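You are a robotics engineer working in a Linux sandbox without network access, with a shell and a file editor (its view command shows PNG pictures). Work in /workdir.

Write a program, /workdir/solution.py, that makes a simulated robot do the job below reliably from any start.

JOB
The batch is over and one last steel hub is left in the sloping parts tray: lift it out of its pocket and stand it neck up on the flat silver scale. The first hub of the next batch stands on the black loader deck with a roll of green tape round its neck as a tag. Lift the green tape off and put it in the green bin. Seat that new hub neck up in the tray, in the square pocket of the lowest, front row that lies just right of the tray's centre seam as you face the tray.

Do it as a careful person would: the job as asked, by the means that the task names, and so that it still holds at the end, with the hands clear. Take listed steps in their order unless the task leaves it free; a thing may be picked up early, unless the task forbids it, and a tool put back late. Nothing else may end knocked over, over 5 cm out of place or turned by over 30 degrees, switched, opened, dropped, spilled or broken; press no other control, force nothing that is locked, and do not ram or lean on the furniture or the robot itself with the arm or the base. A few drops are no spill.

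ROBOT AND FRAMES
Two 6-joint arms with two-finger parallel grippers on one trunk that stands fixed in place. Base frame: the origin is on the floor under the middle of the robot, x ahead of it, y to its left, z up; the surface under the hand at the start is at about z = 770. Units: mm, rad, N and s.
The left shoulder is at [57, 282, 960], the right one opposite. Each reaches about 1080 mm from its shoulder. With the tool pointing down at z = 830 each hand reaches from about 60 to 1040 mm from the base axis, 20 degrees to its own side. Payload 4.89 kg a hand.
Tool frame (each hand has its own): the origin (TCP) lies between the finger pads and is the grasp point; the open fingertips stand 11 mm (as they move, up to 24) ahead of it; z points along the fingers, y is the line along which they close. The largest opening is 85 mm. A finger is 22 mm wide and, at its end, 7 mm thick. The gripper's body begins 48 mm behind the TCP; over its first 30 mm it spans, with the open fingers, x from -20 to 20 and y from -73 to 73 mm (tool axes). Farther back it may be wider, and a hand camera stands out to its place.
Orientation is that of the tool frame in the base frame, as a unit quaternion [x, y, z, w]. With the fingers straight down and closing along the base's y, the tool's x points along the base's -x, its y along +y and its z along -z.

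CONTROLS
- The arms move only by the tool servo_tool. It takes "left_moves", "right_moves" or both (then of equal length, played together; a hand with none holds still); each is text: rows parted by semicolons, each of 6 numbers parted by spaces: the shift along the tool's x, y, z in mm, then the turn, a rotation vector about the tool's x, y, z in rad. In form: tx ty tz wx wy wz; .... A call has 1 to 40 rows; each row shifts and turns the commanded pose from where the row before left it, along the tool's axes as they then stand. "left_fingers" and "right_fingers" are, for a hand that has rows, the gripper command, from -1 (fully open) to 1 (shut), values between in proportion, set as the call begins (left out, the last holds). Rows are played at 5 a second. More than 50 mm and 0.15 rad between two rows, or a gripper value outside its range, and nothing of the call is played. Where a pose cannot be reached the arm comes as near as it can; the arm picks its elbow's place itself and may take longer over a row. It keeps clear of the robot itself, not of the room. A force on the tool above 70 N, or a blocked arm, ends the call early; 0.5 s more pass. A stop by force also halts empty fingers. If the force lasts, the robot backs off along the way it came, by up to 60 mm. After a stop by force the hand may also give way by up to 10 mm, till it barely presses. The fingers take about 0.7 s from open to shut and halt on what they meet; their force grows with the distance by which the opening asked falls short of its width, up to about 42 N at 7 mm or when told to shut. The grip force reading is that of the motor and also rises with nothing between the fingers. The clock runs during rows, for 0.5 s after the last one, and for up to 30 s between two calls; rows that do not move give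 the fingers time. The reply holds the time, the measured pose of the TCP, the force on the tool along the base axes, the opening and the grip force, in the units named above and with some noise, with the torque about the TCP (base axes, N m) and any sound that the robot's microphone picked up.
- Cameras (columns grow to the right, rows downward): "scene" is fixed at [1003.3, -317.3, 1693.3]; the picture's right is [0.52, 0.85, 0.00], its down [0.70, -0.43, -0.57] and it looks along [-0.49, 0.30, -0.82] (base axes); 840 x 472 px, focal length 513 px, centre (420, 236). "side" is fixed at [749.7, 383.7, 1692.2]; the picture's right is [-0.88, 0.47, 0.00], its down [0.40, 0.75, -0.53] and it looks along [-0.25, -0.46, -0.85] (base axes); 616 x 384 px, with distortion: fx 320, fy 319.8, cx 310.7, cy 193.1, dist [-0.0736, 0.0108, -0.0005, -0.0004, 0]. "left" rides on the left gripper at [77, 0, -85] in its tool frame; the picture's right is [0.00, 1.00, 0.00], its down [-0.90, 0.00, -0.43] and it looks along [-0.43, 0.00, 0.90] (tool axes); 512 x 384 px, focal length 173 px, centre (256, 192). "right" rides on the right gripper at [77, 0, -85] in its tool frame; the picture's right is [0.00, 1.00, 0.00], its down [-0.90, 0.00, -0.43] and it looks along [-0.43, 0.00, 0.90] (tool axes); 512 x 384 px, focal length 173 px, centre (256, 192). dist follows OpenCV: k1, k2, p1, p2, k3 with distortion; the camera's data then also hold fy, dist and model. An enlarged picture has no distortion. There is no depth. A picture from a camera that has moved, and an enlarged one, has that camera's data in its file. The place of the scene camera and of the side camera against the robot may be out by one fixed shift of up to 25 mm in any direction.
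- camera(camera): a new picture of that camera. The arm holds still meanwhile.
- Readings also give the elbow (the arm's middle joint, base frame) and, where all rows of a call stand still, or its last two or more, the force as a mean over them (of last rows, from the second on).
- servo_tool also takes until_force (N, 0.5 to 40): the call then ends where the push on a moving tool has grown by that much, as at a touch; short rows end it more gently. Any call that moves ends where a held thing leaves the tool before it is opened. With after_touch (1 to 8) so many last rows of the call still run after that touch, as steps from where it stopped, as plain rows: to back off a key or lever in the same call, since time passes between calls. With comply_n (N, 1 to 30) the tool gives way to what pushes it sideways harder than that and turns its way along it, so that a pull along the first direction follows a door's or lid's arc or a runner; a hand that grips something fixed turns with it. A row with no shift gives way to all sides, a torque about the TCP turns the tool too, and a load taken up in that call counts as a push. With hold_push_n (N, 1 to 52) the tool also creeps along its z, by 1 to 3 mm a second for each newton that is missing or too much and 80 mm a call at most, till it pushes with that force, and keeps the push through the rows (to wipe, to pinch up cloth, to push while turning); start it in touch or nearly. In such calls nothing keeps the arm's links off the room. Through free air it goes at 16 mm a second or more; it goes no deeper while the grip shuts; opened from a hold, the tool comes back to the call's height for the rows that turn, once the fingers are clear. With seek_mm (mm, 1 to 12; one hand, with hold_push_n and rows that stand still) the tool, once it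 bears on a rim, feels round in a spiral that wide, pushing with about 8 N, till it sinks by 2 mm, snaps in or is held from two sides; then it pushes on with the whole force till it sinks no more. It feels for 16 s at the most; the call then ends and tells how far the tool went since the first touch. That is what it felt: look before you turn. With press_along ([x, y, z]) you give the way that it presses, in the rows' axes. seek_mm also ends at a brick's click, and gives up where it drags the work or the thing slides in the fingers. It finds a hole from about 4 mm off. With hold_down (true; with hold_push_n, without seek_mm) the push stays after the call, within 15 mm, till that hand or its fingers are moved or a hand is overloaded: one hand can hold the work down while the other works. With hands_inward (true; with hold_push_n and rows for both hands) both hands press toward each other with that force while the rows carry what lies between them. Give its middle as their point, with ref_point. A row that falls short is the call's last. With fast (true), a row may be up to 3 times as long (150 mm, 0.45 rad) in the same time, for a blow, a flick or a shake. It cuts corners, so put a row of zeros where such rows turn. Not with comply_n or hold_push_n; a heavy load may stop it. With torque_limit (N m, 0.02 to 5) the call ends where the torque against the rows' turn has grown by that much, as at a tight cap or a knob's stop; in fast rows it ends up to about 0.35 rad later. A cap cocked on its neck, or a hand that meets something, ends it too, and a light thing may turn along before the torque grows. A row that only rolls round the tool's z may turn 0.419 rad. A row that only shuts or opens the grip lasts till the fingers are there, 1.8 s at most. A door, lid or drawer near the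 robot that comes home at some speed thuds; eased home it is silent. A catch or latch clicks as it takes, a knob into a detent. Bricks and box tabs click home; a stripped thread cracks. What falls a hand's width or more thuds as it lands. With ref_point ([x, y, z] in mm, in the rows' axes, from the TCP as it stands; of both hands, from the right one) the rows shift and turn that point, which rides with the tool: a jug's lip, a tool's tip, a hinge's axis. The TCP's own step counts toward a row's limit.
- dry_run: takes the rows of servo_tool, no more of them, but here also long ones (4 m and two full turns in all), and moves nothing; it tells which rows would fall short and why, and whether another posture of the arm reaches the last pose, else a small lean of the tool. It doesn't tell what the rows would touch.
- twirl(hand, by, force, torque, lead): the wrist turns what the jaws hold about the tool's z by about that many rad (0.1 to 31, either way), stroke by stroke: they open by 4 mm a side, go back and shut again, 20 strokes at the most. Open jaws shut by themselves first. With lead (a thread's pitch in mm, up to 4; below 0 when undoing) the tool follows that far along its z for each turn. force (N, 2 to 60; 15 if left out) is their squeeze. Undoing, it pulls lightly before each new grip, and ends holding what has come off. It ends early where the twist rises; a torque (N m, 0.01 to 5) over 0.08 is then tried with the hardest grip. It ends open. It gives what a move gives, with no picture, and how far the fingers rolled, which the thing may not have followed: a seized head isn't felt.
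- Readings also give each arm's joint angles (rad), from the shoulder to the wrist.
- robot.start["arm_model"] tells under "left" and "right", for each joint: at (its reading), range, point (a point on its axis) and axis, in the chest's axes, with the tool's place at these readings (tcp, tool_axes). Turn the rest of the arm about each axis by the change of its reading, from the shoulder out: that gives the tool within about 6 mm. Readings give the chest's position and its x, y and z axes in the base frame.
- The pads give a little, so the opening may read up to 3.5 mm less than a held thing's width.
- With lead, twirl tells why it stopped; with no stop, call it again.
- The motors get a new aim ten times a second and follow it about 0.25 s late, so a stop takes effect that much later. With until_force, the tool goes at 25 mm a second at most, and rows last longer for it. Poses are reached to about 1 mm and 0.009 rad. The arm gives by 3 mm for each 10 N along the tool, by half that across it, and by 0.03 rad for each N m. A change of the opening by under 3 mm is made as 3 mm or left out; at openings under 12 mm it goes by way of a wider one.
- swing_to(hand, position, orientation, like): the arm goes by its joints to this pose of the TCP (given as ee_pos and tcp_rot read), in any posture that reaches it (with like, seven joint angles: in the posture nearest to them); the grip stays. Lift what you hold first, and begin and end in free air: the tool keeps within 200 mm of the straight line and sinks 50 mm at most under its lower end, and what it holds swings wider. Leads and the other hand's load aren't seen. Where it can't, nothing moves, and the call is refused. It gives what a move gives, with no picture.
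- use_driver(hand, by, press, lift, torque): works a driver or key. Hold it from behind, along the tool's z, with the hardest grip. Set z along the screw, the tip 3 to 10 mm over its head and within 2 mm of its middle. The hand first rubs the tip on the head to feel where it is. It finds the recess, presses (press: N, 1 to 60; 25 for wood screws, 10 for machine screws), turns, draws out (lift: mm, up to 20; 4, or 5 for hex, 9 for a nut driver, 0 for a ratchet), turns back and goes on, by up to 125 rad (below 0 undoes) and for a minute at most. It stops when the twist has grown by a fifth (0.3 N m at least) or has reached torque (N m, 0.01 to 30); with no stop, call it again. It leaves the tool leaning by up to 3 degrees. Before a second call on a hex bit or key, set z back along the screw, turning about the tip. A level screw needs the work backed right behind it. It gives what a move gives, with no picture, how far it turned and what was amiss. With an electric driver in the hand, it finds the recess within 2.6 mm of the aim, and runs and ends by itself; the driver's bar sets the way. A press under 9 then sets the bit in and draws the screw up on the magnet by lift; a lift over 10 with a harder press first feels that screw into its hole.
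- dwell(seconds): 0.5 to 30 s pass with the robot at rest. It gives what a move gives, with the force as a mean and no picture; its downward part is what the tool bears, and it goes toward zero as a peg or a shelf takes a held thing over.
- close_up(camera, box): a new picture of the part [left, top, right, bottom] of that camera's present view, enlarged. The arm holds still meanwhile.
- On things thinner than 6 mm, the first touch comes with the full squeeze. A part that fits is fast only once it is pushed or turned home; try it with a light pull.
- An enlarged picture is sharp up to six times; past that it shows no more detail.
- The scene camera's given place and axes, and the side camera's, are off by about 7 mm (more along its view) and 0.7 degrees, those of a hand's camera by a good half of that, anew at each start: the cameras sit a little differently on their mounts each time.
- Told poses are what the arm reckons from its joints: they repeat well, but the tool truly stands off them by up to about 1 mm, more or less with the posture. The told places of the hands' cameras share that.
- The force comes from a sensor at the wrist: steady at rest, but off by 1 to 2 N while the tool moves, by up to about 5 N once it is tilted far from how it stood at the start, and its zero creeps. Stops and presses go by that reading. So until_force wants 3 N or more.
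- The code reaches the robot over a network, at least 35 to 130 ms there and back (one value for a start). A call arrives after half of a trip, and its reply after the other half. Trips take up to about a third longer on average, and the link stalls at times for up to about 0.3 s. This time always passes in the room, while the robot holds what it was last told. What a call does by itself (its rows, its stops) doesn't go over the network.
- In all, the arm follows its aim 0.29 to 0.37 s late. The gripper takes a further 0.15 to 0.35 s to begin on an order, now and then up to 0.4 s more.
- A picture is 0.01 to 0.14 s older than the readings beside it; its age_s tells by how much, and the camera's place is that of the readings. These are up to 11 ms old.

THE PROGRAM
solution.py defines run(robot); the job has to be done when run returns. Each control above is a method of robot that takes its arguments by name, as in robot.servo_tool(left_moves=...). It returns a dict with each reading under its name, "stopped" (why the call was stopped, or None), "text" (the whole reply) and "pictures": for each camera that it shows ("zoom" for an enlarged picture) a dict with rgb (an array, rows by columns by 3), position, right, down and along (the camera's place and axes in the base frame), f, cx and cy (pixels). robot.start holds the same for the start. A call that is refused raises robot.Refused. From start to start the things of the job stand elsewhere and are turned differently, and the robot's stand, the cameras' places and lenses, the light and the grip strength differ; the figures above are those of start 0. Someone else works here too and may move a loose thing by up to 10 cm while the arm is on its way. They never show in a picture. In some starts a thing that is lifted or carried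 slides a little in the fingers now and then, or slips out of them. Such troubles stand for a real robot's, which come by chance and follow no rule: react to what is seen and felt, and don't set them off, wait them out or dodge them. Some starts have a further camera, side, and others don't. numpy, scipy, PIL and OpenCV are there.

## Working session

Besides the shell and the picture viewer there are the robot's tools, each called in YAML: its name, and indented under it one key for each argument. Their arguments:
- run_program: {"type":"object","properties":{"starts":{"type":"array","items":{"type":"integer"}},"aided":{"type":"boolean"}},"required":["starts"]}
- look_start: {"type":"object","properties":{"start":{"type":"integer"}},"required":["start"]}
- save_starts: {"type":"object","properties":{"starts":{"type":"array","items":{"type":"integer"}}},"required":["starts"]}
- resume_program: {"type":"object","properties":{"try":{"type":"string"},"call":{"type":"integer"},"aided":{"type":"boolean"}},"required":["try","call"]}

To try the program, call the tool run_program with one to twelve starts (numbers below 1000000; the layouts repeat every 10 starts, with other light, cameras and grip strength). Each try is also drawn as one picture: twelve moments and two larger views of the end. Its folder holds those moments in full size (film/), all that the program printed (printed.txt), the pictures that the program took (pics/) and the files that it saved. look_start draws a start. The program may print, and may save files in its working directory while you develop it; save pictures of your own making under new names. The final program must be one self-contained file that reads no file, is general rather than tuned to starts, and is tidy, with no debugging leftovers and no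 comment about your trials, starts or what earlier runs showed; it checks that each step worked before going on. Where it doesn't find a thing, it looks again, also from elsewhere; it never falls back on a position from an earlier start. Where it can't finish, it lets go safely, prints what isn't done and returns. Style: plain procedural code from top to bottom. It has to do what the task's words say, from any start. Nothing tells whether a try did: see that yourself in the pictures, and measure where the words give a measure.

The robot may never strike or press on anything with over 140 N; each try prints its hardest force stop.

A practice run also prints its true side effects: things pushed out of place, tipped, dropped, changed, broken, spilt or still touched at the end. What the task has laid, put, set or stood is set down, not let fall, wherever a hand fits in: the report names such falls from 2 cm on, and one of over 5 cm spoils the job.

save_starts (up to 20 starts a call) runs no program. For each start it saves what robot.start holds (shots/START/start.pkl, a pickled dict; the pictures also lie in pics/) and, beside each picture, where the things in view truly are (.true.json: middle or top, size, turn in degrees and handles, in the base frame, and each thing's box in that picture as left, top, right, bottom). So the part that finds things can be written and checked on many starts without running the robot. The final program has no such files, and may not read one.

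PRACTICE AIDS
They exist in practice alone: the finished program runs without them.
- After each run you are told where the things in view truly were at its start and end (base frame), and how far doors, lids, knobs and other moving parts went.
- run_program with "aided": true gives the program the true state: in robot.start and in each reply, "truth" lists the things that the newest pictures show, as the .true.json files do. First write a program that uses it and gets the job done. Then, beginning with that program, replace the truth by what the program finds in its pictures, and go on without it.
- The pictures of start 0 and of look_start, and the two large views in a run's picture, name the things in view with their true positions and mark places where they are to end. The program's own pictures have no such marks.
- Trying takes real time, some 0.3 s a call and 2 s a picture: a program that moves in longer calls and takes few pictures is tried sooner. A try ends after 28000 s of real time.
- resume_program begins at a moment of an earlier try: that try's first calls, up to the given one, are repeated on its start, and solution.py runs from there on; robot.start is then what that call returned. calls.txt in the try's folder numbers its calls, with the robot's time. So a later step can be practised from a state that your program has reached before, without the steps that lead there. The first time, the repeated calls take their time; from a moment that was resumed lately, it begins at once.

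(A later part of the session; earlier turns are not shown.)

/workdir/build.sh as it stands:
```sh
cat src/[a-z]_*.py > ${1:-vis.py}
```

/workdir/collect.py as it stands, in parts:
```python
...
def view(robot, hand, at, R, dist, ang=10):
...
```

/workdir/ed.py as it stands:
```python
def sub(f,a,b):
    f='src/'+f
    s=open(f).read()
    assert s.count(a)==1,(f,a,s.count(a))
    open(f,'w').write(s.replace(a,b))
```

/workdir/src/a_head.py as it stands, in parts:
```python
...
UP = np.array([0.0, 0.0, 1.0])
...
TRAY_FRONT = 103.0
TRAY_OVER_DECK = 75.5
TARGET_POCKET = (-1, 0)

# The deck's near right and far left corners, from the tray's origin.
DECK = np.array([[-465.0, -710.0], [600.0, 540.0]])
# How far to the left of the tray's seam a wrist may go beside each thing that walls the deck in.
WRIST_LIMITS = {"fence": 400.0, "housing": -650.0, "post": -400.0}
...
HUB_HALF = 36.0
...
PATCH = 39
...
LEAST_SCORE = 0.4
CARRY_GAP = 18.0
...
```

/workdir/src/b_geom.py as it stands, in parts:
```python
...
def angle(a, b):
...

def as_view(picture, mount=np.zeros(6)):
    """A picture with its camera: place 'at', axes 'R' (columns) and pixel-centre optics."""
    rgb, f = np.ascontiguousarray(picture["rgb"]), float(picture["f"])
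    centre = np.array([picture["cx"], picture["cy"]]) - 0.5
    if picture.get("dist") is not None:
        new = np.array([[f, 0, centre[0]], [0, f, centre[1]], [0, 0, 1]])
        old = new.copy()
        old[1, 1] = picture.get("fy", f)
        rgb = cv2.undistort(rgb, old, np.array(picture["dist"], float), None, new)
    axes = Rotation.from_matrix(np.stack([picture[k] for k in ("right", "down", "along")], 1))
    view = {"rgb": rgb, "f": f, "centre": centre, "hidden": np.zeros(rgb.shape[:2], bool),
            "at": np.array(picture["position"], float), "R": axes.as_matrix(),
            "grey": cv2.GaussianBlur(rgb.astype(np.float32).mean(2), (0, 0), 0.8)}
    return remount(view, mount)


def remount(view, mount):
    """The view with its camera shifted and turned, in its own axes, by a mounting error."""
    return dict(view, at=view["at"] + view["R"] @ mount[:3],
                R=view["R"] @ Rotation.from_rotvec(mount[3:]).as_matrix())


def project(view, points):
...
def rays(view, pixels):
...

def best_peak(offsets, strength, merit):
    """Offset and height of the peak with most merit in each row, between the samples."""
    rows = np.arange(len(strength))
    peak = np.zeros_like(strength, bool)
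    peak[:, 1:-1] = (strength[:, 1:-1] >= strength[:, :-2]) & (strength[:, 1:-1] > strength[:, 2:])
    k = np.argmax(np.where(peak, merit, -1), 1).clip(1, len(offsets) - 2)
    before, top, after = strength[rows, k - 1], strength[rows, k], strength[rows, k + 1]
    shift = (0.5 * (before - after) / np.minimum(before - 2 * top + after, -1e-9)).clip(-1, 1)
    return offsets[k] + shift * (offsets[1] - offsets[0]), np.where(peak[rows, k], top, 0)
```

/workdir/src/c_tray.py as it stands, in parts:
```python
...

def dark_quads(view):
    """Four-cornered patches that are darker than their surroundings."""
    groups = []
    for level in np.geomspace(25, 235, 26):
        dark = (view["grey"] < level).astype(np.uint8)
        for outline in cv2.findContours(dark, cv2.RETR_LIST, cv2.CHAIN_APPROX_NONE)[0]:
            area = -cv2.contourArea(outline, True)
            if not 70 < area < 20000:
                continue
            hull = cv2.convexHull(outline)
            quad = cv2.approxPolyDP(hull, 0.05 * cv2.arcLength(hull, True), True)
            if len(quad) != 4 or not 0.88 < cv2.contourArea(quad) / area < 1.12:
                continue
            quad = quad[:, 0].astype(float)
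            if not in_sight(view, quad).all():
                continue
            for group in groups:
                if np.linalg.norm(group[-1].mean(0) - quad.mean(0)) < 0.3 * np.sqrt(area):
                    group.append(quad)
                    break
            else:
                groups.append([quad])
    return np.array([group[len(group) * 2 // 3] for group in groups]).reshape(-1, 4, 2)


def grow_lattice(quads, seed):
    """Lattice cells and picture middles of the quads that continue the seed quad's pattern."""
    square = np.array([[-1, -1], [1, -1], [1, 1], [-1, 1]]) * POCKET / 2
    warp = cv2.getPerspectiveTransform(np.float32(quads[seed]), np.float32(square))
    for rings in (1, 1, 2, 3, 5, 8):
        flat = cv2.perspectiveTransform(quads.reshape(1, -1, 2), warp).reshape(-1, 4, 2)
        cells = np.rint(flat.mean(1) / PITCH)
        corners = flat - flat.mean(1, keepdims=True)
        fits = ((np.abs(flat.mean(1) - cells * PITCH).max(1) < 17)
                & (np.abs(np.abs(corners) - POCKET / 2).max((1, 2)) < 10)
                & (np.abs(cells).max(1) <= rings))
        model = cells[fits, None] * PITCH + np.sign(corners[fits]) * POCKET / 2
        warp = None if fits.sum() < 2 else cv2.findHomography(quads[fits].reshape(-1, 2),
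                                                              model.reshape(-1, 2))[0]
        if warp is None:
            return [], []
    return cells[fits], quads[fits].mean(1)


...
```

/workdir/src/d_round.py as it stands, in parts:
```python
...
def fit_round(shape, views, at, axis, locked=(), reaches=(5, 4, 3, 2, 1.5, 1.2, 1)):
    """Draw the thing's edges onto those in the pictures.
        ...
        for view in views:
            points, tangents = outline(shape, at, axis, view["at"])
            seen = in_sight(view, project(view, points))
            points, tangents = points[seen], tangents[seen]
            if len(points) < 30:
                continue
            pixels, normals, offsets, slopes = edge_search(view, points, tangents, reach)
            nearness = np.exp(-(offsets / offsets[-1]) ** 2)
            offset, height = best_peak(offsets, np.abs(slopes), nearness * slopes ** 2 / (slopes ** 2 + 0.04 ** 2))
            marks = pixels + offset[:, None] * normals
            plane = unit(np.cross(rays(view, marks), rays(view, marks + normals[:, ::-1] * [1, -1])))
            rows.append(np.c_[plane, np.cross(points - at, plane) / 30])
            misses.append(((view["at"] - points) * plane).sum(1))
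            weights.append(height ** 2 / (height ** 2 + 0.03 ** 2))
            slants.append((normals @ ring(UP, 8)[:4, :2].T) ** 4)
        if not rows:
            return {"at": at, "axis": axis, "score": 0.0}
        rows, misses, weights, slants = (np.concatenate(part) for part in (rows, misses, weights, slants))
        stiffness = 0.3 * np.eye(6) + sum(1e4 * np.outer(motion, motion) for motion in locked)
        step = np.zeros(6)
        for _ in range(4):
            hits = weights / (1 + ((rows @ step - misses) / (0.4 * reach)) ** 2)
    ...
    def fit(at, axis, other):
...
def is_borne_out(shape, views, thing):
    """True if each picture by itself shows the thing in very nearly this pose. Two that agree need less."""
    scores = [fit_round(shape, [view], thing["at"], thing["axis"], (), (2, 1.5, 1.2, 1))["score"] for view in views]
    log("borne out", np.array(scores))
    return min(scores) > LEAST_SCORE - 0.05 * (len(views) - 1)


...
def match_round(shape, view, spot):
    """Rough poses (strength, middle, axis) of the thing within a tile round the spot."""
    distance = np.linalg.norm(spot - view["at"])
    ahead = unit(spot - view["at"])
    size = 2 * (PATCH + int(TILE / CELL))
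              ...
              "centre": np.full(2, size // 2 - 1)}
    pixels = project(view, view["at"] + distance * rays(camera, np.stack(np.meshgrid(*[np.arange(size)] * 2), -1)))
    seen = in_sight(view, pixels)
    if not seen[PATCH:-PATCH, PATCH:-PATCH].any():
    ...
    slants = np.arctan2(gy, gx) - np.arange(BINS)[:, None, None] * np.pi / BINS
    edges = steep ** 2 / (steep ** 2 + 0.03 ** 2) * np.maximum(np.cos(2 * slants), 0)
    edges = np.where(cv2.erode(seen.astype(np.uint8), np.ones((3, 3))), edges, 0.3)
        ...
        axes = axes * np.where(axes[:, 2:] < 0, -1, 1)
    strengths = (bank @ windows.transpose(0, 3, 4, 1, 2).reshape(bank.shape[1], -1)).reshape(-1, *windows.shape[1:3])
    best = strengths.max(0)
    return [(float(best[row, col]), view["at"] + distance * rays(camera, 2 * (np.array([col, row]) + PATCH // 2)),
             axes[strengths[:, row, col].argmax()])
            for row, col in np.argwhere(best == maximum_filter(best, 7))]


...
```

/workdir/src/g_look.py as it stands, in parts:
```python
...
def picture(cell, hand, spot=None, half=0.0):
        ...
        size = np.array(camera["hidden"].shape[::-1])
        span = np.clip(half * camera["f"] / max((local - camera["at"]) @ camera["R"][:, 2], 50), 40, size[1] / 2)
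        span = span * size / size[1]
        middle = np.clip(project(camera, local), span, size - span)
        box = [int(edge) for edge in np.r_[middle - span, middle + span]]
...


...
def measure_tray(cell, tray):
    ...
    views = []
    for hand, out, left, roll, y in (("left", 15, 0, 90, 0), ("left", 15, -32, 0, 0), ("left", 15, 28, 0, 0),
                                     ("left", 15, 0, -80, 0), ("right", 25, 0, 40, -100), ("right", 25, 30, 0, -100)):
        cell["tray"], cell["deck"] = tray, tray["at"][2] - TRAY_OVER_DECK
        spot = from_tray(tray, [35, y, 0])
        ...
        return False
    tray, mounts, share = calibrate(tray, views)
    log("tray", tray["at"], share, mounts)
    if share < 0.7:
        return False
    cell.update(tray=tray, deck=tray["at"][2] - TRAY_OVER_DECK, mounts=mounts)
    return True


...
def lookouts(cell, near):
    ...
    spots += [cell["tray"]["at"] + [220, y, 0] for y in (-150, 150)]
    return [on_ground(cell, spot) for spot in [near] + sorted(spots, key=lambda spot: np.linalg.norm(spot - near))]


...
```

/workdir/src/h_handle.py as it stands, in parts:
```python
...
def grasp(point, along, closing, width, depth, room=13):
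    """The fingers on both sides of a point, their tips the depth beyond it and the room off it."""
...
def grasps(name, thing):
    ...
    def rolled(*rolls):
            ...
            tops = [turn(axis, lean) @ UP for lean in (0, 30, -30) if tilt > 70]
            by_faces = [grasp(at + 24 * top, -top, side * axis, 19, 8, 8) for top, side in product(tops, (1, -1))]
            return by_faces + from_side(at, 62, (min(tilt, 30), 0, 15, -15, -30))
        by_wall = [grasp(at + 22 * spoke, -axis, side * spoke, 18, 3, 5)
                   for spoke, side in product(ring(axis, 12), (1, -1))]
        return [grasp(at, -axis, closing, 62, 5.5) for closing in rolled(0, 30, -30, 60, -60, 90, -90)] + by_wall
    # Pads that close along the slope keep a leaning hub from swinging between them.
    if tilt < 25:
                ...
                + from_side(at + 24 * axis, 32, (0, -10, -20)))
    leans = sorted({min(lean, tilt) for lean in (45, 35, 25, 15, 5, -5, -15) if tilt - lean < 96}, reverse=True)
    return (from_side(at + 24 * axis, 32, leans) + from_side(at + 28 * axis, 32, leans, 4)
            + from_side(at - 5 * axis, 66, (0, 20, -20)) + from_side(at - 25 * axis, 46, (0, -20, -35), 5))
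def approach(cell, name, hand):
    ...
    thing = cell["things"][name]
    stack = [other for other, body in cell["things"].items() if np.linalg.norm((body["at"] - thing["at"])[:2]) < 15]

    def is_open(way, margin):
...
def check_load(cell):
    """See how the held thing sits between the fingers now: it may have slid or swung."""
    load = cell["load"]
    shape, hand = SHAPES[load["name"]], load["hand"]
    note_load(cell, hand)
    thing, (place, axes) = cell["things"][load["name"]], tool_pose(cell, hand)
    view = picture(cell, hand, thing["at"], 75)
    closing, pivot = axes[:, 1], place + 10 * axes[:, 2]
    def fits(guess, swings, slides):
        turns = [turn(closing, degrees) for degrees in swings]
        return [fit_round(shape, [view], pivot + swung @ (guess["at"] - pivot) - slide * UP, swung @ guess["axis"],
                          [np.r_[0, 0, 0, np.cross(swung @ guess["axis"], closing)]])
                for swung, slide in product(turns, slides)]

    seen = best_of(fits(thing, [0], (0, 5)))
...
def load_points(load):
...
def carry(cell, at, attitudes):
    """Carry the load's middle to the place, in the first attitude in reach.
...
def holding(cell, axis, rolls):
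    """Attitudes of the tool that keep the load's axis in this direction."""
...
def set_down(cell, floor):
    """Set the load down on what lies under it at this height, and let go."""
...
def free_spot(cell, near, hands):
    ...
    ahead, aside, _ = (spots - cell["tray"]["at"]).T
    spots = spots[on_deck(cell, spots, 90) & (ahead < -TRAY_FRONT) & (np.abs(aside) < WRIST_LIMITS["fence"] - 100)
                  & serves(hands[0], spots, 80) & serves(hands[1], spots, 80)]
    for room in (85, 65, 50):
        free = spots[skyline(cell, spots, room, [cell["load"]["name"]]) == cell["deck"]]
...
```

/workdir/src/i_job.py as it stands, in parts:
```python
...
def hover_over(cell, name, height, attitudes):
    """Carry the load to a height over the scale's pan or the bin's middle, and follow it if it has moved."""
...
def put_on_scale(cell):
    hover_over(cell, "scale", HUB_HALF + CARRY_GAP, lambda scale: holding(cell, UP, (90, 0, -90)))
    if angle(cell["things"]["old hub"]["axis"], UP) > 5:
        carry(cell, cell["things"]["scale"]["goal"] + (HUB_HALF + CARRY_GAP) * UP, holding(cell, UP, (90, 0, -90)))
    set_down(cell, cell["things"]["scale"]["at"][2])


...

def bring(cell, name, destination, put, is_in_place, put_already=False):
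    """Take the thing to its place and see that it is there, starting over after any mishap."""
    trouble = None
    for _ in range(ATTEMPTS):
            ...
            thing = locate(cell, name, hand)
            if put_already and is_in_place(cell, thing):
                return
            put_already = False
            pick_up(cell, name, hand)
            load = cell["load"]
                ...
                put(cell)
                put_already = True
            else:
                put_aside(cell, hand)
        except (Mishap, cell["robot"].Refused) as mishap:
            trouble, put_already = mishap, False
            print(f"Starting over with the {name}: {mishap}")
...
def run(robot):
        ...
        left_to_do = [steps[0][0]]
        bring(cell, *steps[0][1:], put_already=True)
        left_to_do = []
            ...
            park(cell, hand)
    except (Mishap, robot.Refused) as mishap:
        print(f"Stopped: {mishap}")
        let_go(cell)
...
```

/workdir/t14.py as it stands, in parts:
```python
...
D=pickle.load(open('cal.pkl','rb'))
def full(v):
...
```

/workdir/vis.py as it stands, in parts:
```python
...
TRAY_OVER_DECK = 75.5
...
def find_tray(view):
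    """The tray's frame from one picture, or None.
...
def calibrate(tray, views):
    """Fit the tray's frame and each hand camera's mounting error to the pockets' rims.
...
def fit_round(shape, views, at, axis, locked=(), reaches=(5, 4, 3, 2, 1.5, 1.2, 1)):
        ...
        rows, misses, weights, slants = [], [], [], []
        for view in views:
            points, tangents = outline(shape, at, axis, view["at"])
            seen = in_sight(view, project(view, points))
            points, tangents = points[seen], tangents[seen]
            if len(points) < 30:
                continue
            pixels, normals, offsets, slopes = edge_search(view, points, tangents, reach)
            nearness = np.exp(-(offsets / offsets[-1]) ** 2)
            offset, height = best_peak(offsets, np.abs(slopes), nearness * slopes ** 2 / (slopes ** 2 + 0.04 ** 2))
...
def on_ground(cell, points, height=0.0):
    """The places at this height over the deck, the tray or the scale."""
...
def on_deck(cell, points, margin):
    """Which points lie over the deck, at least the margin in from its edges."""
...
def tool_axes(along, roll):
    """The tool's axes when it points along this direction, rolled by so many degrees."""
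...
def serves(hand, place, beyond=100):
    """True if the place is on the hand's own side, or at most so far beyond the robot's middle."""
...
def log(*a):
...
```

```bash
cd /workdir && cat > e1.py <<'E'
from ed import sub
sub('g_look.py','''    tray, mounts, share = calibrate(tray, views)
    log("tray", tray["at"], share, mounts)
    if share < 0.7:
        return False
    cell.update(tray=tray, deck=tray["at"][2] - TRAY_OVER_DECK, mounts=mounts)
    return True
''','''    for view in views:
        measured, mounts, share = calibrate(find_tray(view) or tray, views)
        log("tray", measured["at"], share, mounts)
        if share > 0.7:
            cell.update(tray=measured, deck=measured["at"][2] - TRAY_OVER_DECK, mounts=mounts)
            return True
    return False
''')
sub('i_job.py','''def bring(cell, name, destination, put, is_in_place, put_already=False):
    """Take the thing to its place and see that it is there, starting over after any mishap."""
''','''def bring(cell, name, destination, put, is_in_place, may_stay=False):
    """Take the thing to its place and see that it is there, starting over after any mishap.

    A thing that has only fallen into its place is taken up and set down properly, if a hand can get at it.
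    """
''')
sub('i_job.py','''            if put_already and is_in_place(cell, thing):
                return
            put_already = False
''','''            if may_stay and is_in_place(cell, thing):
                return
            may_stay = is_in_place(cell, thing)
''')
sub('i_job.py','''                put_already = True
''','''                may_stay = True
''')
sub('i_job.py','trouble, put_already = mishap, False','trouble = mishap')
sub('i_job.py','put_already=True)','may_stay=True)')
sub('i_job.py','''    except (Mishap, robot.Refused) as mishap:
        print(f"Stopped''','''    except Exception as mishap:
        print(f"Stopped''')
E
python e1.py && sh build.sh && cat > mkfinal.sh <<'E'
cat src/[a-y]_*.py | grep -v -E '^\s*log\(' > ${1:-solution.py}
python -m py_compile ${1:-solution.py}
E
sh mkfinal.sh fin.py; python -m pyflakes fin.py 2>&1 | head; wc fin.py; awk 'length>112{print FILENAME":"FNR": "length}' src/[a-y]*.py; cat > t15.py <<'E'
from t14 import *
for s,d in D.items():
    print(s,[(lambda t: None if t is None else np.round(np.linalg.norm(t['at']-d['tray']['at'])))(find_tray(full(v))) for v in d['cal']])
E
python t15.py
```

```text
python3.13: No module named pyflakes
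 1436  8867 68428 fin.py
src/d_round.py:59: 115
src/d_round.py:99: 116
src/d_round.py:132: 115
src/d_round.py:147: 117
src/d_round.py:149: 114
src/g_look.py:19: 113
src/g_look.py:58: 118
src/g_look.py:114: 115
src/h_handle.py:29: 114
src/h_handle.py:33: 113
src/h_handle.py:47: 116
src/h_handle.py:140: 115
src/h_handle.py:223: 114
src/i_job.py:31: 115
src/i_job.py:40: 114
30 [np.float64(8.0), None, None, None, None, None]
33 [None, None, None, np.float64(3.0), None, None]
35 [np.float64(7.0), None, None, None, None, None]
37 [None, None, None, None, None, None]
41 [None, None, None, None, None, None]
42 [None, None, None, None, None, None]
44 [None, None, None, None, None, None]
46 [np.float64(11.0), None, None, None, None, None]
48 [None, None, None, np.float64(13.0), None, None]
49 [np.float64(6.0), None, None, None, None, None]
```

```bash
cd /workdir && cat > e1.py <<'E'
from ed import sub
sub('g_look.py','''    for view in views:
        measured, mounts, share = calibrate(find_tray(view) or tray, views)
''','''    for shift in [np.zeros(3), *(12 * np.eye(3)), *(-12 * np.eye(3))]:
        measured, mounts, share = calibrate(dict(tray, at=tray["at"] + shift), views)
''')
sub('d_round.py','''            offset, height = best_peak(offsets, np.abs(slopes), nearness * slopes ** 2 / (slopes ** 2 + 0.04 ** 2))
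''','''            offset, height = best_peak(offsets, np.abs(slopes), nearness * edge_merit(slopes, 0.04))
''')
sub('d_round.py','weights.append(height ** 2 / (height ** 2 + 0.03 ** 2))','weights.append(edge_merit(height, 0.03))')
sub('d_round.py','edges = steep ** 2 / (steep ** 2 + 0.03 ** 2) * np.maximum','edges = edge_merit(steep, 0.03) * np.maximum')
sub('b_geom.py','''def best_peak(''','''def edge_merit(slope, faint):
    """From 0 for no edge, through a half for a faint one, to 1 for a plain one."""
    return slope ** 2 / (slope ** 2 + faint ** 2)


def best_peak(''')
sub('d_round.py','''    scores = [fit_round(shape, [view], thing["at"], thing["axis"], (), (2, 1.5, 1.2, 1))["score"] for view in views]
    log("borne out", np.array(scores))
    return min(scores) > LEAST_SCORE - 0.05 * (len(views) - 1)
''','''    fits = [fit_round(shape, [view], thing["at"], thing["axis"], (), (2, 1.5, 1.2, 1)) for view in views]
    log("borne out", np.array([fit["score"] for fit in fits]))
    return all(fit["score"] > LEAST_SCORE - 0.05 * (len(views) - 1) for fit in fits)
''')
sub('d_round.py','''    pixels = project(view, view["at"] + distance * rays(camera, np.stack(np.meshgrid(*[np.arange(size)] * 2), -1)))
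''','''    canvas = np.stack(np.meshgrid(np.arange(size), np.arange(size)), -1)
    pixels = project(view, view["at"] + distance * rays(camera, canvas))
''')
sub('d_round.py','''    strengths = (bank @ windows.transpose(0, 3, 4, 1, 2).reshape(bank.shape[1], -1)).reshape(-1, *windows.shape[1:3])
    best = strengths.max(0)
    return [(float(best[row, col]), view["at"] + distance * rays(camera, 2 * (np.array([col, row]) + PATCH // 2)),
             axes[strengths[:, row, col].argmax()])
            for row, col in np.argwhere(best == maximum_filter(best, 7))]
''','''    strengths = bank @ windows.transpose(0, 3, 4, 1, 2).reshape(bank.shape[1], -1)
    strengths = strengths.reshape(-1, *windows.shape[1:3])
    best = strengths.max(0)
    peaks = np.argwhere(best == maximum_filter(best, 7))
    middles = view["at"] + distance * rays(camera, 2 * (peaks[:, ::-1] + PATCH // 2))
    return [(float(best[row, col]), at, axes[strengths[:, row, col].argmax()])
            for (row, col), at in zip(peaks, middles)]
''')
sub('g_look.py','''        span = np.clip(half * camera["f"] / max((local - camera["at"]) @ camera["R"][:, 2], 50), 40, size[1] / 2)
        span = span * size / size[1]
''','''        depth = max((local - camera["at"]) @ camera["R"][:, 2], 50)
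        span = np.clip(half * camera["f"] / depth, 40, size[1] / 2) * size / size[1]
''')
sub('g_look.py','''    for hand, out, left, roll, y in (("left", 15, 0, 90, 0), ("left", 15, -32, 0, 0), ("left", 15, 28, 0, 0),
                                     ("left", 15, 0, -80, 0), ("right", 25, 0, 40, -100), ("right", 25, 30, 0, -100)):
''','''    for hand, out, left, roll, y in TRAY_LOOKS:
''')
sub('a_head.py','''TARGET_POCKET = (-1, 0)
''','''TARGET_POCKET = (-1, 0)
# Looks that measure the tray: hand, lean outward, lean to the left and roll (degrees), aim beside the seam.
TRAY_LOOKS = [("left", 15, 0, 90, 0), ("left", 15, -32, 0, 0), ("left", 15, 28, 0, 0), ("left", 15, 0, -80, 0),
              ("right", 25, 0, 40, -100), ("right", 25, 30, 0, -100)]
''')
sub('g_look.py','''    return [on_ground(cell, spot) for spot in [near] + sorted(spots, key=lambda spot: np.linalg.norm(spot - near))]
''','''    spots.sort(key=lambda spot: np.linalg.norm(spot - near))
    return [on_ground(cell, spot) for spot in [near] + spots]
''')
sub('h_handle.py','''        return [grasp(at, -axis, closing, 62, 5.5) for closing in rolled(0, 30, -30, 60, -60, 90, -90)] + by_wall
''','''        by_outside = [grasp(at, -axis, closing, 62, 5.5) for closing in rolled(0, 30, -30, 60, -60, 90, -90)]
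        return by_outside + by_wall
''')
sub('h_handle.py','''    leans = sorted({min(lean, tilt) for lean in (45, 35, 25, 15, 5, -5, -15) if tilt - lean < 96}, reverse=True)
''','''    leans = sorted({min(lean, tilt) for lean in range(-15, 46, 10) if tilt - lean < 96}, reverse=True)
''')
sub('h_handle.py','''    stack = [other for other, body in cell["things"].items() if np.linalg.norm((body["at"] - thing["at"])[:2]) < 15]
''','''    stack = [other for other, body in cell["things"].items() if np.hypot(*(body["at"] - thing["at"])[:2]) < 15]
''')
sub('h_handle.py','''        return [fit_round(shape, [view], pivot + swung @ (guess["at"] - pivot) - slide * UP, swung @ guess["axis"],
                          [np.r_[0, 0, 0, np.cross(swung @ guess["axis"], closing)]])
                for swung, slide in product(turns, slides)]
''','''        poses = [(pivot + swung @ (guess["at"] - pivot) - slide * UP, swung @ guess["axis"])
                 for swung, slide in product(turns, slides)]
        return [fit_round(shape, [view], at, axis, [np.r_[0, 0, 0, np.cross(axis, closing)]])
                for at, axis in poses]
''')
sub('h_handle.py','''    spots = spots[on_deck(cell, spots, 90) & (ahead < -TRAY_FRONT) & (np.abs(aside) < WRIST_LIMITS["fence"] - 100)
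                  & serves(hands[0], spots, 80) & serves(hands[1], spots, 80)]
''','''    spots = spots[on_deck(cell, spots, 90) & (ahead < -TRAY_FRONT) & (np.abs(aside) < 300)
                  & serves(hands[0], spots, 80) & serves(hands[1], spots, 80)]
''')
sub('i_job.py','''    hover_over(cell, "scale", HUB_HALF + CARRY_GAP, lambda scale: holding(cell, UP, (90, 0, -90)))
    if angle(cell["things"]["old hub"]["axis"], UP) > 5:
        carry(cell, cell["things"]["scale"]["goal"] + (HUB_HALF + CARRY_GAP) * UP, holding(cell, UP, (90, 0, -90)))
    set_down(cell, cell["things"]["scale"]["at"][2])
''','''    things, height, rolls = cell["things"], HUB_HALF + CARRY_GAP, (90, 0, -90)
    hover_over(cell, "scale", height, lambda scale: holding(cell, UP, rolls))
    if angle(things["old hub"]["axis"], UP) > 5:
        carry(cell, things["scale"]["goal"] + height * UP, holding(cell, UP, rolls))
    set_down(cell, things["scale"]["at"][2])
''')
sub('i_job.py','''    load = cell["load"]
    hang = (load_points(load) - load["at"])[:, 2].max()
    hover_over(cell, "bin", hang + CARRY_GAP,
               lambda box: [tool_axes(-UP, roll) for roll in sorted((box["yaw"] - 90, box["yaw"] + 90), key=abs)])
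''','''    def lengthwise(box):
        return [tool_axes(-UP, roll) for roll in sorted((box["yaw"] - 90, box["yaw"] + 90), key=abs)]

    load = cell["load"]
    hang = (load_points(load) - load["at"])[:, 2].max()
    hover_over(cell, "bin", hang + CARRY_GAP, lengthwise)
''')
E
python e1.py && sh build.sh && sh mkfinal.sh fin.py; awk 'length>112{print FILENAME":"FNR": "length}' src/[a-y]*.py; python - <<'E'
import ast,re
src=open('/workdir/fin.py').read(); t=ast.parse(src)
names=[n.name for n in t.body if isinstance(n,(ast.FunctionDef,ast.ClassDef))]+[x.id for n in t.body if isinstance(n,ast.Assign) for x in n.targets]+[a.asname or a.name for n in t.body if isinstance(n,(ast.Import,ast.ImportFrom)) for a in n.names]
print([n for n in names if len(re.findall(r'\b'+n+r'\b',src))<2])
for f in ast.walk(t):
    if isinstance(f,ast.FunctionDef):
        st={n.id for n in ast.walk(f) if isinstance(n,ast.Name) and isinstance(n.ctx,ast.Store)}|{a.arg for a in f.args.args}
        ld={n.id for n in ast.walk(f) if isinstance(n,ast.Name) and isinstance(n.ctx,ast.Load)}
        if st-ld-{'_'}: print(f.name,st-ld)
        sh=st&set(names)
        if sh: print('shadows',f.name,sh)
E
```

```text
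src/h_handle.py:29: 114
['run']
shadows as_view {'picture'}
shadows dark_quads {'outline'}
```

```bash
cd /workdir && python - <<'E'
import re
s=open('src/b_geom.py').read()
a=s.index('def as_view'); b=s.index('def remount')
blk=s[a:b].replace('picture,','shot,').replace('picture[','shot[').replace('picture.get','shot.get')
open('src/b_geom.py','w').write(s[:a]+blk+s[b:])
s=open('src/c_tray.py').read()
a=s.index('def dark_quads'); b=s.index('def grow_lattice')
open('src/c_tray.py','w').write(s[:a]+s[a:b].replace('outline','contour')+s[b:])
from ed import sub
sub('h_handle.py','''            by_faces = [grasp(at + 24 * top, -top, side * axis, 19, 8, 8) for top, side in product(tops, (1, -1))]
''','''            by_faces = [grasp(at + 24 * top, -top, side * axis, 19, 8, 8) for top in tops for side in (1, -1)]
''')
E
sed -n '/^def as_view/,/^def remount/p' src/b_geom.py; sh build.sh; sh build.sh solution.py
```

```text
def as_view(shot, mount=np.zeros(6)):
    """A picture with its camera: place 'at', axes 'R' (columns) and pixel-centre optics."""
    rgb, f = np.ascontiguousarray(shot["rgb"]), float(shot["f"])
    centre = np.array([shot["cx"], shot["cy"]]) - 0.5
    if shot.get("dist") is not None:
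        new = np.array([[f, 0, centre[0]], [0, f, centre[1]], [0, 0, 1]])
        old = new.copy()
        old[1, 1] = shot.get("fy", f)
        rgb = cv2.undistort(rgb, old, np.array(shot["dist"], float), None, new)
    axes = Rotation.from_matrix(np.stack([shot[k] for k in ("right", "down", "along")], 1))
    view = {"rgb": rgb, "f": f, "centre": centre, "hidden": np.zeros(rgb.shape[:2], bool),
            "at": np.array(shot["position"], float), "R": axes.as_matrix(),
            "grey": cv2.GaussianBlur(rgb.astype(np.float32).mean(2), (0, 0), 0.8)}
    return remount(view, mount)


def remount(view, mount):
```

run_program:
  starts: [60,61,62,63,64,65,66,67,68,69,70,71]

```text
start 60: the program ran to its end; ended at 240 s after 170 calls; force stops 0; side effects: none; picture: runs/022_start60/film.png
truly, at the start (base frame, mm): steel hub middle [777.0, 266.0, 866.0], turned 180.0 degrees; parts scale pan top [478.0, 180.0, 788.0], turned -90.0 degrees; insulating tape middle [510.0, -30.0, 816.0], turned -90.0 degrees; green parts bin middle [572.0, -376.0, 810.0], turned -178.0 degrees; steel hub middle [510.0, -30.0, 806.0], turned -90.0 degrees; middle front tray pocket top [789.0, 54.0, 832.0], turned -46.0 degrees; red bore plug middle [430.0, 360.0, 787.0], turned -90.0 degrees; parts scale middle [460.0, 180.0, 779.0], turned -90.0 degrees; parts scale tare button middle [374.0, 125.0, 789.0], slid to -0.0 (shut 0.0, open 2.0)
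truly, at the end (base frame, mm): steel hub middle [480.0, 181.0, 824.0], turned 180.0 degrees; parts scale pan top [478.0, 180.0, 788.0], turned -90.0 degrees; insulating tape middle [574.0, -375.0, 783.0], turned -87.0 degrees; green parts bin middle [572.0, -376.0, 810.0], turned -178.0 degrees; steel hub middle [779.0, 54.0, 867.0], turned -90.0 degrees; middle front tray pocket top [789.0, 54.0, 832.0], turned -46.0 degrees; red bore plug middle [430.0, 360.0, 787.0], turned -90.0 degrees; parts scale middle [460.0, 180.0, 779.0], turned -90.0 degrees; parts scale tare button middle [374.0, 125.0, 789.0], slid to -0.0 (shut 0.0, open 2.0)
truly, parts that move: parts scale tare button slides from 0 (shut) to 2 (open) mm: -0 at the start, -0 to -0 on the way, -0 at the end
The job is done.

start 61: the program ran to its end; ended at 336 s after 229 calls; force stops 0; side effects: none; picture: runs/022_start61/film.png
truly, at the start (base frame, mm): steel hub middle [777.0, 266.0, 866.0], turned 180.0 degrees; parts scale pan top [478.0, 180.0, 788.0], turned -90.0 degrees; insulating tape middle [510.0, -30.0, 816.0], turned -90.0 degrees; green parts bin middle [422.0, -373.0, 810.0], turned -90.0 degrees; steel hub middle [510.0, -30.0, 806.0], turned -90.0 degrees; middle front tray pocket top [789.0, 54.0, 832.0], turned -46.0 degrees; parts scale middle [460.0, 180.0, 779.0], turned -90.0 degrees; red bore plug middle [430.0, 360.0, 787.0], turned -90.0 degrees; parts scale tare button middle [374.0, 125.0, 789.0], slid to -0.0 (shut 0.0, open 2.0)
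truly, at the end (base frame, mm): steel hub middle [475.0, 181.0, 824.0], turned 144.0 degrees; parts scale pan top [478.0, 180.0, 788.0], turned -90.0 degrees; insulating tape middle [421.0, -376.0, 783.0], turned -167.0 degrees; green parts bin middle [422.0, -373.0, 810.0], turned -90.0 degrees; steel hub middle [779.0, 53.0, 867.0], turned -90.0 degrees; middle front tray pocket top [789.0, 54.0, 832.0], turned -46.0 degrees; red bore plug middle [430.0, 360.0, 787.0], turned -90.0 degrees; parts scale middle [460.0, 180.0, 779.0], turned -90.0 degrees; parts scale tare button middle [374.0, 125.0, 789.0], slid to -0.0 (shut 0.0, open 2.0)
truly, parts that move: parts scale tare button slides from 0 (shut) to 2 (open) mm: -0 at the start, -0 to -0 on the way, -0 at the end
Starting over with the old hub: the old hub slipped out of the fingers
The job is done.

start 62: the program ran to its end; ended at 243 s after 172 calls; force stops 0; side effects: none; picture: runs/022_start62/film.png
truly, at the start (base frame, mm): steel hub middle [777.0, 266.0, 866.0], turned 180.0 degrees; parts scale pan top [478.0, 180.0, 788.0], turned -90.0 degrees; insulating tape middle [510.0, -30.0, 816.0], turned -90.0 degrees; green parts bin middle [549.0, -437.0, 810.0], turned 179.0 degrees; steel hub middle [510.0, -30.0, 806.0], turned -90.0 degrees; middle front tray pocket top [789.0, 54.0, 832.0], turned -46.0 degrees; red bore plug middle [430.0, 360.0, 787.0], turned -90.0 degrees; parts scale middle [460.0, 180.0, 779.0], turned -90.0 degrees
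truly, at the end (base frame, mm): steel hub middle [480.0, 181.0, 824.0], turned -174.0 degrees; parts scale pan top [478.0, 180.0, 788.0], turned -90.0 degrees; insulating tape middle [550.0, -439.0, 783.0], turned -96.0 degrees; green parts bin middle [549.0, -437.0, 810.0], turned 179.0 degrees; steel hub middle [780.0, 55.0, 867.0], turned -90.0 degrees; middle front tray pocket top [789.0, 54.0, 832.0], turned -46.0 degrees; red bore plug middle [430.0, 360.0, 787.0], turned -90.0 degrees; parts scale middle [460.0, 180.0, 779.0], turned -90.0 degrees; parts scale tare button middle [374.0, 125.0, 789.0], slid to -0.0 (shut 0.0, open 2.0)
truly, parts that move: parts scale tare button slides from 0 (shut) to 2 (open) mm: -0 at the start, -0 to -0 on the way, -0 at the end
The job is done.

start 63: the program ran to its end; ended at 236 s after 170 calls; force stops 0; side effects: none; picture: runs/022_start63/film.png
truly, at the start (base frame, mm): steel hub middle [827.0, 266.0, 866.0], turned 180.0 degrees; parts scale pan top [528.0, 180.0, 788.0], turned -90.0 degrees; insulating tape middle [560.0, -30.0, 816.0], turned -90.0 degrees; green parts bin middle [504.0, -290.0, 810.0], turned 62.0 degrees; steel hub middle [560.0, -30.0, 806.0], turned -90.0 degrees; middle front tray pocket top [839.0, 54.0, 832.0], turned -46.0 degrees; parts scale middle [510.0, 180.0, 779.0], turned -90.0 degrees; red bore plug middle [480.0, 360.0, 787.0], turned -90.0 degrees; parts scale tare button middle [424.0, 125.0, 789.0], slid to -0.0 (shut 0.0, open 2.0)
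truly, at the end (base frame, mm): steel hub middle [530.0, 180.0, 824.0], turned -176.0 degrees; parts scale pan top [528.0, 180.0, 788.0], turned -90.0 degrees; insulating tape middle [505.0, -290.0, 783.0], turned -27.0 degrees; green parts bin middle [504.0, -290.0, 810.0], turned 62.0 degrees; steel hub middle [830.0, 54.0, 867.0], turned -90.0 degrees; middle front tray pocket top [839.0, 54.0, 832.0], turned -46.0 degrees; red bore plug middle [480.0, 360.0, 787.0], turned -90.0 degrees; parts scale middle [510.0, 180.0, 779.0], turned -90.0 degrees; parts scale tare button middle [424.0, 125.0, 789.0], slid to -0.0 (shut 0.0, open 2.0)
truly, parts that move: parts scale tare button slides from 0 (shut) to 2 (open) mm: -0 at the start, -0 to -0 on the way, -0 at the end
The job is done.

start 64: the program ran to its end; ended at 249 s after 172 calls; force stops 0; side effects: none; picture: runs/022_start64/film.png
truly, at the start (base frame, mm): steel hub middle [827.0, 266.0, 866.0], turned 180.0 degrees; parts scale pan top [528.0, 180.0, 788.0], turned -90.0 degrees; insulating tape middle [560.0, -30.0, 816.0], turned -90.0 degrees; green parts bin middle [467.0, -381.0, 810.0], turned 81.0 degrees; steel hub middle [560.0, -30.0, 806.0], turned -90.0 degrees; middle front tray pocket top [839.0, 54.0, 832.0], turned -46.0 degrees; parts scale middle [510.0, 180.0, 779.0], turned -90.0 degrees; red bore plug middle [480.0, 360.0, 787.0], turned -90.0 degrees; parts scale tare button middle [424.0, 125.0, 789.0], slid to -0.0 (shut 0.0, open 2.0)
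truly, at the end (base frame, mm): steel hub middle [526.0, 182.0, 824.0], turned 180.0 degrees; parts scale pan top [528.0, 180.0, 788.0], turned -90.0 degrees; insulating tape middle [467.0, -383.0, 783.0], turned -9.0 degrees; green parts bin middle [467.0, -381.0, 810.0], turned 81.0 degrees; steel hub middle [830.0, 55.0, 867.0], turned -90.0 degrees; middle front tray pocket top [839.0, 54.0, 832.0], turned -46.0 degrees; red bore plug middle [480.0, 360.0, 787.0], turned -90.0 degrees; parts scale middle [510.0, 180.0, 779.0], turned -90.0 degrees; parts scale tare button middle [424.0, 125.0, 789.0], slid to -0.0 (shut 0.0, open 2.0)
truly, parts that move: parts scale tare button slides from 0 (shut) to 2 (open) mm: -0 at the start, -0 to -0 on the way, -0 at the end
The job is done.

start 65: the program ran to its end; ended at 246 s after 172 calls; force stops 0; side effects: none; picture: runs/022_start65/film.png
truly, at the start (base frame, mm): steel hub middle [827.0, 266.0, 866.0], turned 180.0 degrees; parts scale pan top [528.0, 180.0, 788.0], turned -90.0 degrees; insulating tape middle [560.0, -30.0, 816.0], turned -90.0 degrees; green parts bin middle [572.0, -261.0, 810.0], turned 64.0 degrees; steel hub middle [560.0, -30.0, 806.0], turned -90.0 degrees; middle front tray pocket top [839.0, 54.0, 832.0], turned -46.0 degrees; parts scale middle [510.0, 180.0, 779.0], turned -90.0 degrees; red bore plug middle [480.0, 360.0, 787.0], turned -90.0 degrees; parts scale tare button middle [424.0, 125.0, 789.0], slid to -0.0 (shut 0.0, open 2.0)
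truly, at the end (base frame, mm): steel hub middle [529.0, 178.0, 824.0], turned 180.0 degrees; parts scale pan top [528.0, 180.0, 788.0], turned -90.0 degrees; insulating tape middle [573.0, -263.0, 783.0], turned -21.0 degrees; green parts bin middle [572.0, -261.0, 810.0], turned 64.0 degrees; steel hub middle [830.0, 54.0, 867.0], turned -97.0 degrees; middle front tray pocket top [839.0, 54.0, 832.0], turned -46.0 degrees; red bore plug middle [480.0, 360.0, 787.0], turned -90.0 degrees; parts scale middle [510.0, 180.0, 779.0], turned -90.0 degrees; parts scale tare button middle [424.0, 125.0, 789.0], slid to -0.0 (shut 0.0, open 2.0)
truly, parts that move: parts scale tare button slides from 0 (shut) to 2 (open) mm: -0 at the start, -0 to -0 on the way, -0 at the end
The job is done.

start 66: the program ran to its end; ended at 236 s after 173 calls; force stops 0; side effects: none; picture: runs/022_start66/film.png
truly, at the start (base frame, mm): steel hub middle [827.0, 266.0, 866.0], turned 180.0 degrees; parts scale pan top [528.0, 180.0, 788.0], turned -90.0 degrees; insulating tape middle [560.0, -30.0, 816.0], turned -90.0 degrees; green parts bin middle [638.0, -375.0, 810.0], turned -22.0 degrees; steel hub middle [560.0, -30.0, 806.0], turned -90.0 degrees; middle front tray pocket top [839.0, 54.0, 832.0], turned -46.0 degrees; parts scale middle [510.0, 180.0, 779.0], turned -90.0 degrees; parts scale tare button middle [424.0, 125.0, 789.0], slid to -0.0 (shut 0.0, open 2.0); red bore plug middle [480.0, 360.0, 787.0], turned -90.0 degrees
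truly, at the end (base frame, mm): steel hub middle [530.0, 181.0, 824.0], turned 173.0 degrees; parts scale pan top [528.0, 180.0, 788.0], turned -90.0 degrees; insulating tape middle [640.0, -375.0, 783.0], turned -111.0 degrees; green parts bin middle [638.0, -375.0, 810.0], turned -22.0 degrees; steel hub middle [829.0, 54.0, 867.0], turned -90.0 degrees; middle front tray pocket top [839.0, 54.0, 832.0], turned -46.0 degrees; red bore plug middle [480.0, 360.0, 787.0], turned -90.0 degrees; parts scale middle [510.0, 180.0, 779.0], turned -90.0 degrees; parts scale tare button middle [424.0, 125.0, 789.0], slid to -0.0 (shut 0.0, open 2.0)
truly, parts that move: parts scale tare button slides from 0 (shut) to 2 (open) mm: -0 at the start, -0 to -0 on the way, -0 at the end
The job is done.

start 67: the program ran to its end; ended at 246 s after 169 calls; force stops 0; side effects: none; picture: runs/022_start67/film.png
truly, at the start (base frame, mm): steel hub middle [877.0, 266.0, 866.0], turned -180.0 degrees; parts scale pan top [578.0, 180.0, 788.0], turned -90.0 degrees; insulating tape middle [610.0, -30.0, 816.0], turned -90.0 degrees; green parts bin middle [686.0, -244.0, 810.0], turned 105.0 degrees; steel hub middle [610.0, -30.0, 806.0], turned -90.0 degrees; middle front tray pocket top [889.0, 54.0, 832.0], turned -46.0 degrees; red bore plug middle [530.0, 360.0, 787.0], turned -90.0 degrees; parts scale middle [560.0, 180.0, 779.0], turned -90.0 degrees; parts scale tare button middle [474.0, 125.0, 789.0], slid to -0.0 (shut 0.0, open 2.0)
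truly, at the end (base frame, mm): steel hub middle [580.0, 181.0, 824.0], turned -180.0 degrees; parts scale pan top [578.0, 180.0, 788.0], turned -90.0 degrees; insulating tape middle [686.0, -244.0, 783.0], turned -165.0 degrees; green parts bin middle [686.0, -244.0, 810.0], turned 105.0 degrees; steel hub middle [880.0, 54.0, 867.0], turned -90.0 degrees; middle front tray pocket top [889.0, 54.0, 832.0], turned -46.0 degrees; red bore plug middle [530.0, 360.0, 787.0], turned -90.0 degrees; parts scale middle [560.0, 180.0, 779.0], turned -90.0 degrees; parts scale tare button middle [474.0, 125.0, 789.0], slid to -0.0 (shut 0.0, open 2.0)
truly, parts that move: parts scale tare button slides from 0 (shut) to 2 (open) mm: -0 at the start, -0 to -0 on the way, -0 at the end
The job is done.

start 68: the program ran to its end; ended at 242 s after 173 calls; force stops 0; side effects: none; picture: runs/022_start68/film.png
truly, at the start (base frame, mm): steel hub middle [877.0, 266.0, 866.0], turned 180.0 degrees; parts scale pan top [578.0, 180.0, 788.0], turned -90.0 degrees; insulating tape middle [610.0, -30.0, 816.0], turned -90.0 degrees; green parts bin middle [509.0, -242.0, 810.0], turned -98.0 degrees; steel hub middle [610.0, -30.0, 806.0], turned -90.0 degrees; middle front tray pocket top [889.0, 54.0, 832.0], turned -46.0 degrees; red bore plug middle [530.0, 360.0, 787.0], turned -90.0 degrees; parts scale middle [560.0, 180.0, 779.0], turned -90.0 degrees; parts scale tare button middle [474.0, 125.0, 789.0], slid to -0.0 (shut 0.0, open 2.0)
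truly, at the end (base frame, mm): steel hub middle [579.0, 177.0, 824.0], turned 180.0 degrees; parts scale pan top [578.0, 180.0, 788.0], turned -90.0 degrees; insulating tape middle [515.0, -241.0, 783.0], turned -9.0 degrees; green parts bin middle [509.0, -242.0, 810.0], turned -98.0 degrees; steel hub middle [880.0, 54.0, 867.0], turned -90.0 degrees; middle front tray pocket top [889.0, 54.0, 832.0], turned -46.0 degrees; red bore plug middle [530.0, 360.0, 787.0], turned -90.0 degrees; parts scale middle [560.0, 180.0, 779.0], turned -90.0 degrees; parts scale tare button middle [474.0, 125.0, 789.0], slid to -0.0 (shut 0.0, open 2.0)
truly, parts that move: parts scale tare button slides from 0 (shut) to 2 (open) mm: -0 at the start, -0 to -0 on the way, -0 at the end
The job is done.

start 69: the program ran to its end; ended at 245 s after 168 calls; force stops 0; side effects: none; picture: runs/022_start69/film.png
truly, at the start (base frame, mm): steel hub middle [828.0, 316.0, 866.0], turned 180.0 degrees; parts scale pan top [528.0, 230.0, 788.0], turned -90.0 degrees; insulating tape middle [560.0, 20.0, 816.0], turned -90.0 degrees; green parts bin middle [491.0, -162.0, 810.0], turned -44.0 degrees; steel hub middle [560.0, 20.0, 806.0], turned -90.0 degrees; middle front tray pocket top [839.0, 104.0, 832.0], turned -46.0 degrees; parts scale middle [510.0, 230.0, 779.0], turned -90.0 degrees; parts scale tare button middle [424.0, 175.0, 789.0], slid to -0.0 (shut 0.0, open 2.0); red bore plug middle [480.0, 410.0, 787.0], turned -90.0 degrees
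truly, at the end (base frame, mm): steel hub middle [529.0, 231.0, 824.0], turned -180.0 degrees; parts scale pan top [528.0, 230.0, 788.0], turned -90.0 degrees; insulating tape middle [492.0, -161.0, 783.0], turned -135.0 degrees; green parts bin middle [491.0, -162.0, 810.0], turned -44.0 degrees; steel hub middle [829.0, 104.0, 867.0], turned -90.0 degrees; middle front tray pocket top [839.0, 104.0, 832.0], turned -46.0 degrees; red bore plug middle [480.0, 410.0, 787.0], turned -90.0 degrees; parts scale middle [510.0, 230.0, 779.0], turned -90.0 degrees; parts scale tare button middle [424.0, 175.0, 789.0], slid to -0.0 (shut 0.0, open 2.0)
truly, parts that move: parts scale tare button slides from 0 (shut) to 2 (open) mm: -0 at the start, -0 to -0 on the way, -0 at the end
The job is done.

start 70: the program ran to its end; ended at 238 s after 173 calls; force stops 0; side effects: none; picture: runs/022_start70/film.png
truly, at the start (base frame, mm): steel hub middle [777.0, 266.0, 866.0], turned -180.0 degrees; parts scale pan top [478.0, 180.0, 788.0], turned -90.0 degrees; insulating tape middle [510.0, -30.0, 816.0], turned -90.0 degrees; green parts bin middle [572.0, -376.0, 810.0], turned -178.0 degrees; steel hub middle [510.0, -30.0, 806.0], turned -90.0 degrees; middle front tray pocket top [789.0, 54.0, 832.0], turned -46.0 degrees; parts scale middle [460.0, 180.0, 779.0], turned -90.0 degrees; parts scale tare button middle [374.0, 125.0, 789.0], slid to -0.0 (shut 0.0, open 2.0); red bore plug middle [430.0, 360.0, 787.0], turned -90.0 degrees
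truly, at the end (base frame, mm): steel hub middle [480.0, 182.0, 824.0], turned 180.0 degrees; parts scale pan top [478.0, 180.0, 788.0], turned -90.0 degrees; insulating tape middle [575.0, -375.0, 783.0], turned -87.0 degrees; green parts bin middle [572.0, -376.0, 810.0], turned -178.0 degrees; steel hub middle [780.0, 55.0, 867.0], turned -90.0 degrees; middle front tray pocket top [789.0, 54.0, 832.0], turned -46.0 degrees; red bore plug middle [430.0, 360.0, 787.0], turned -90.0 degrees; parts scale middle [460.0, 180.0, 779.0], turned -90.0 degrees; parts scale tare button middle [374.0, 125.0, 789.0], slid to -0.0 (shut 0.0, open 2.0)
truly, parts that move: parts scale tare button slides from 0 (shut) to 2 (open) mm: -0 at the start, -0 to -0 on the way, -0 at the end
The job is done.

start 71: the program ran to its end; ended at 412 s after 280 calls; force stops 0; side effects: none; picture: runs/022_start71/film.png
truly, at the start (base frame, mm): steel hub middle [777.0, 266.0, 866.0], turned 180.0 degrees; parts scale pan top [478.0, 180.0, 788.0], turned -90.0 degrees; insulating tape middle [510.0, -30.0, 816.0], turned -90.0 degrees; green parts bin middle [422.0, -373.0, 810.0], turned -90.0 degrees; steel hub middle [510.0, -30.0, 806.0], turned -90.0 degrees; middle front tray pocket top [789.0, 54.0, 832.0], turned -46.0 degrees; parts scale middle [460.0, 180.0, 779.0], turned -90.0 degrees; red bore plug middle [430.0, 360.0, 787.0], turned -90.0 degrees; parts scale tare button middle [374.0, 125.0, 789.0], slid to -0.0 (shut 0.0, open 2.0)
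truly, at the end (base frame, mm): steel hub middle [480.0, 182.0, 824.0], turned 180.0 degrees; parts scale pan top [478.0, 180.0, 788.0], turned -90.0 degrees; insulating tape middle [426.0, -373.0, 783.0], turned 165.0 degrees; green parts bin middle [422.0, -373.0, 810.0], turned -90.0 degrees; steel hub middle [780.0, 54.0, 867.0], turned -91.0 degrees; middle front tray pocket top [789.0, 54.0, 832.0], turned -46.0 degrees; red bore plug middle [430.0, 360.0, 787.0], turned -90.0 degrees; parts scale middle [460.0, 180.0, 779.0], turned -90.0 degrees; parts scale tare button middle [374.0, 125.0, 789.0], slid to -0.0 (shut 0.0, open 2.0)
truly, parts that move: parts scale tare button slides from 0 (shut) to 2 (open) mm: -0 at the start, -0 to -0 on the way, -0 at the end
Starting over with the old hub: the old hub slipped out of the fingers
Starting over with the old hub: the old hub is no longer where it was
Starting over with the tape: the tape slipped out of the fingers
The job is done.
```

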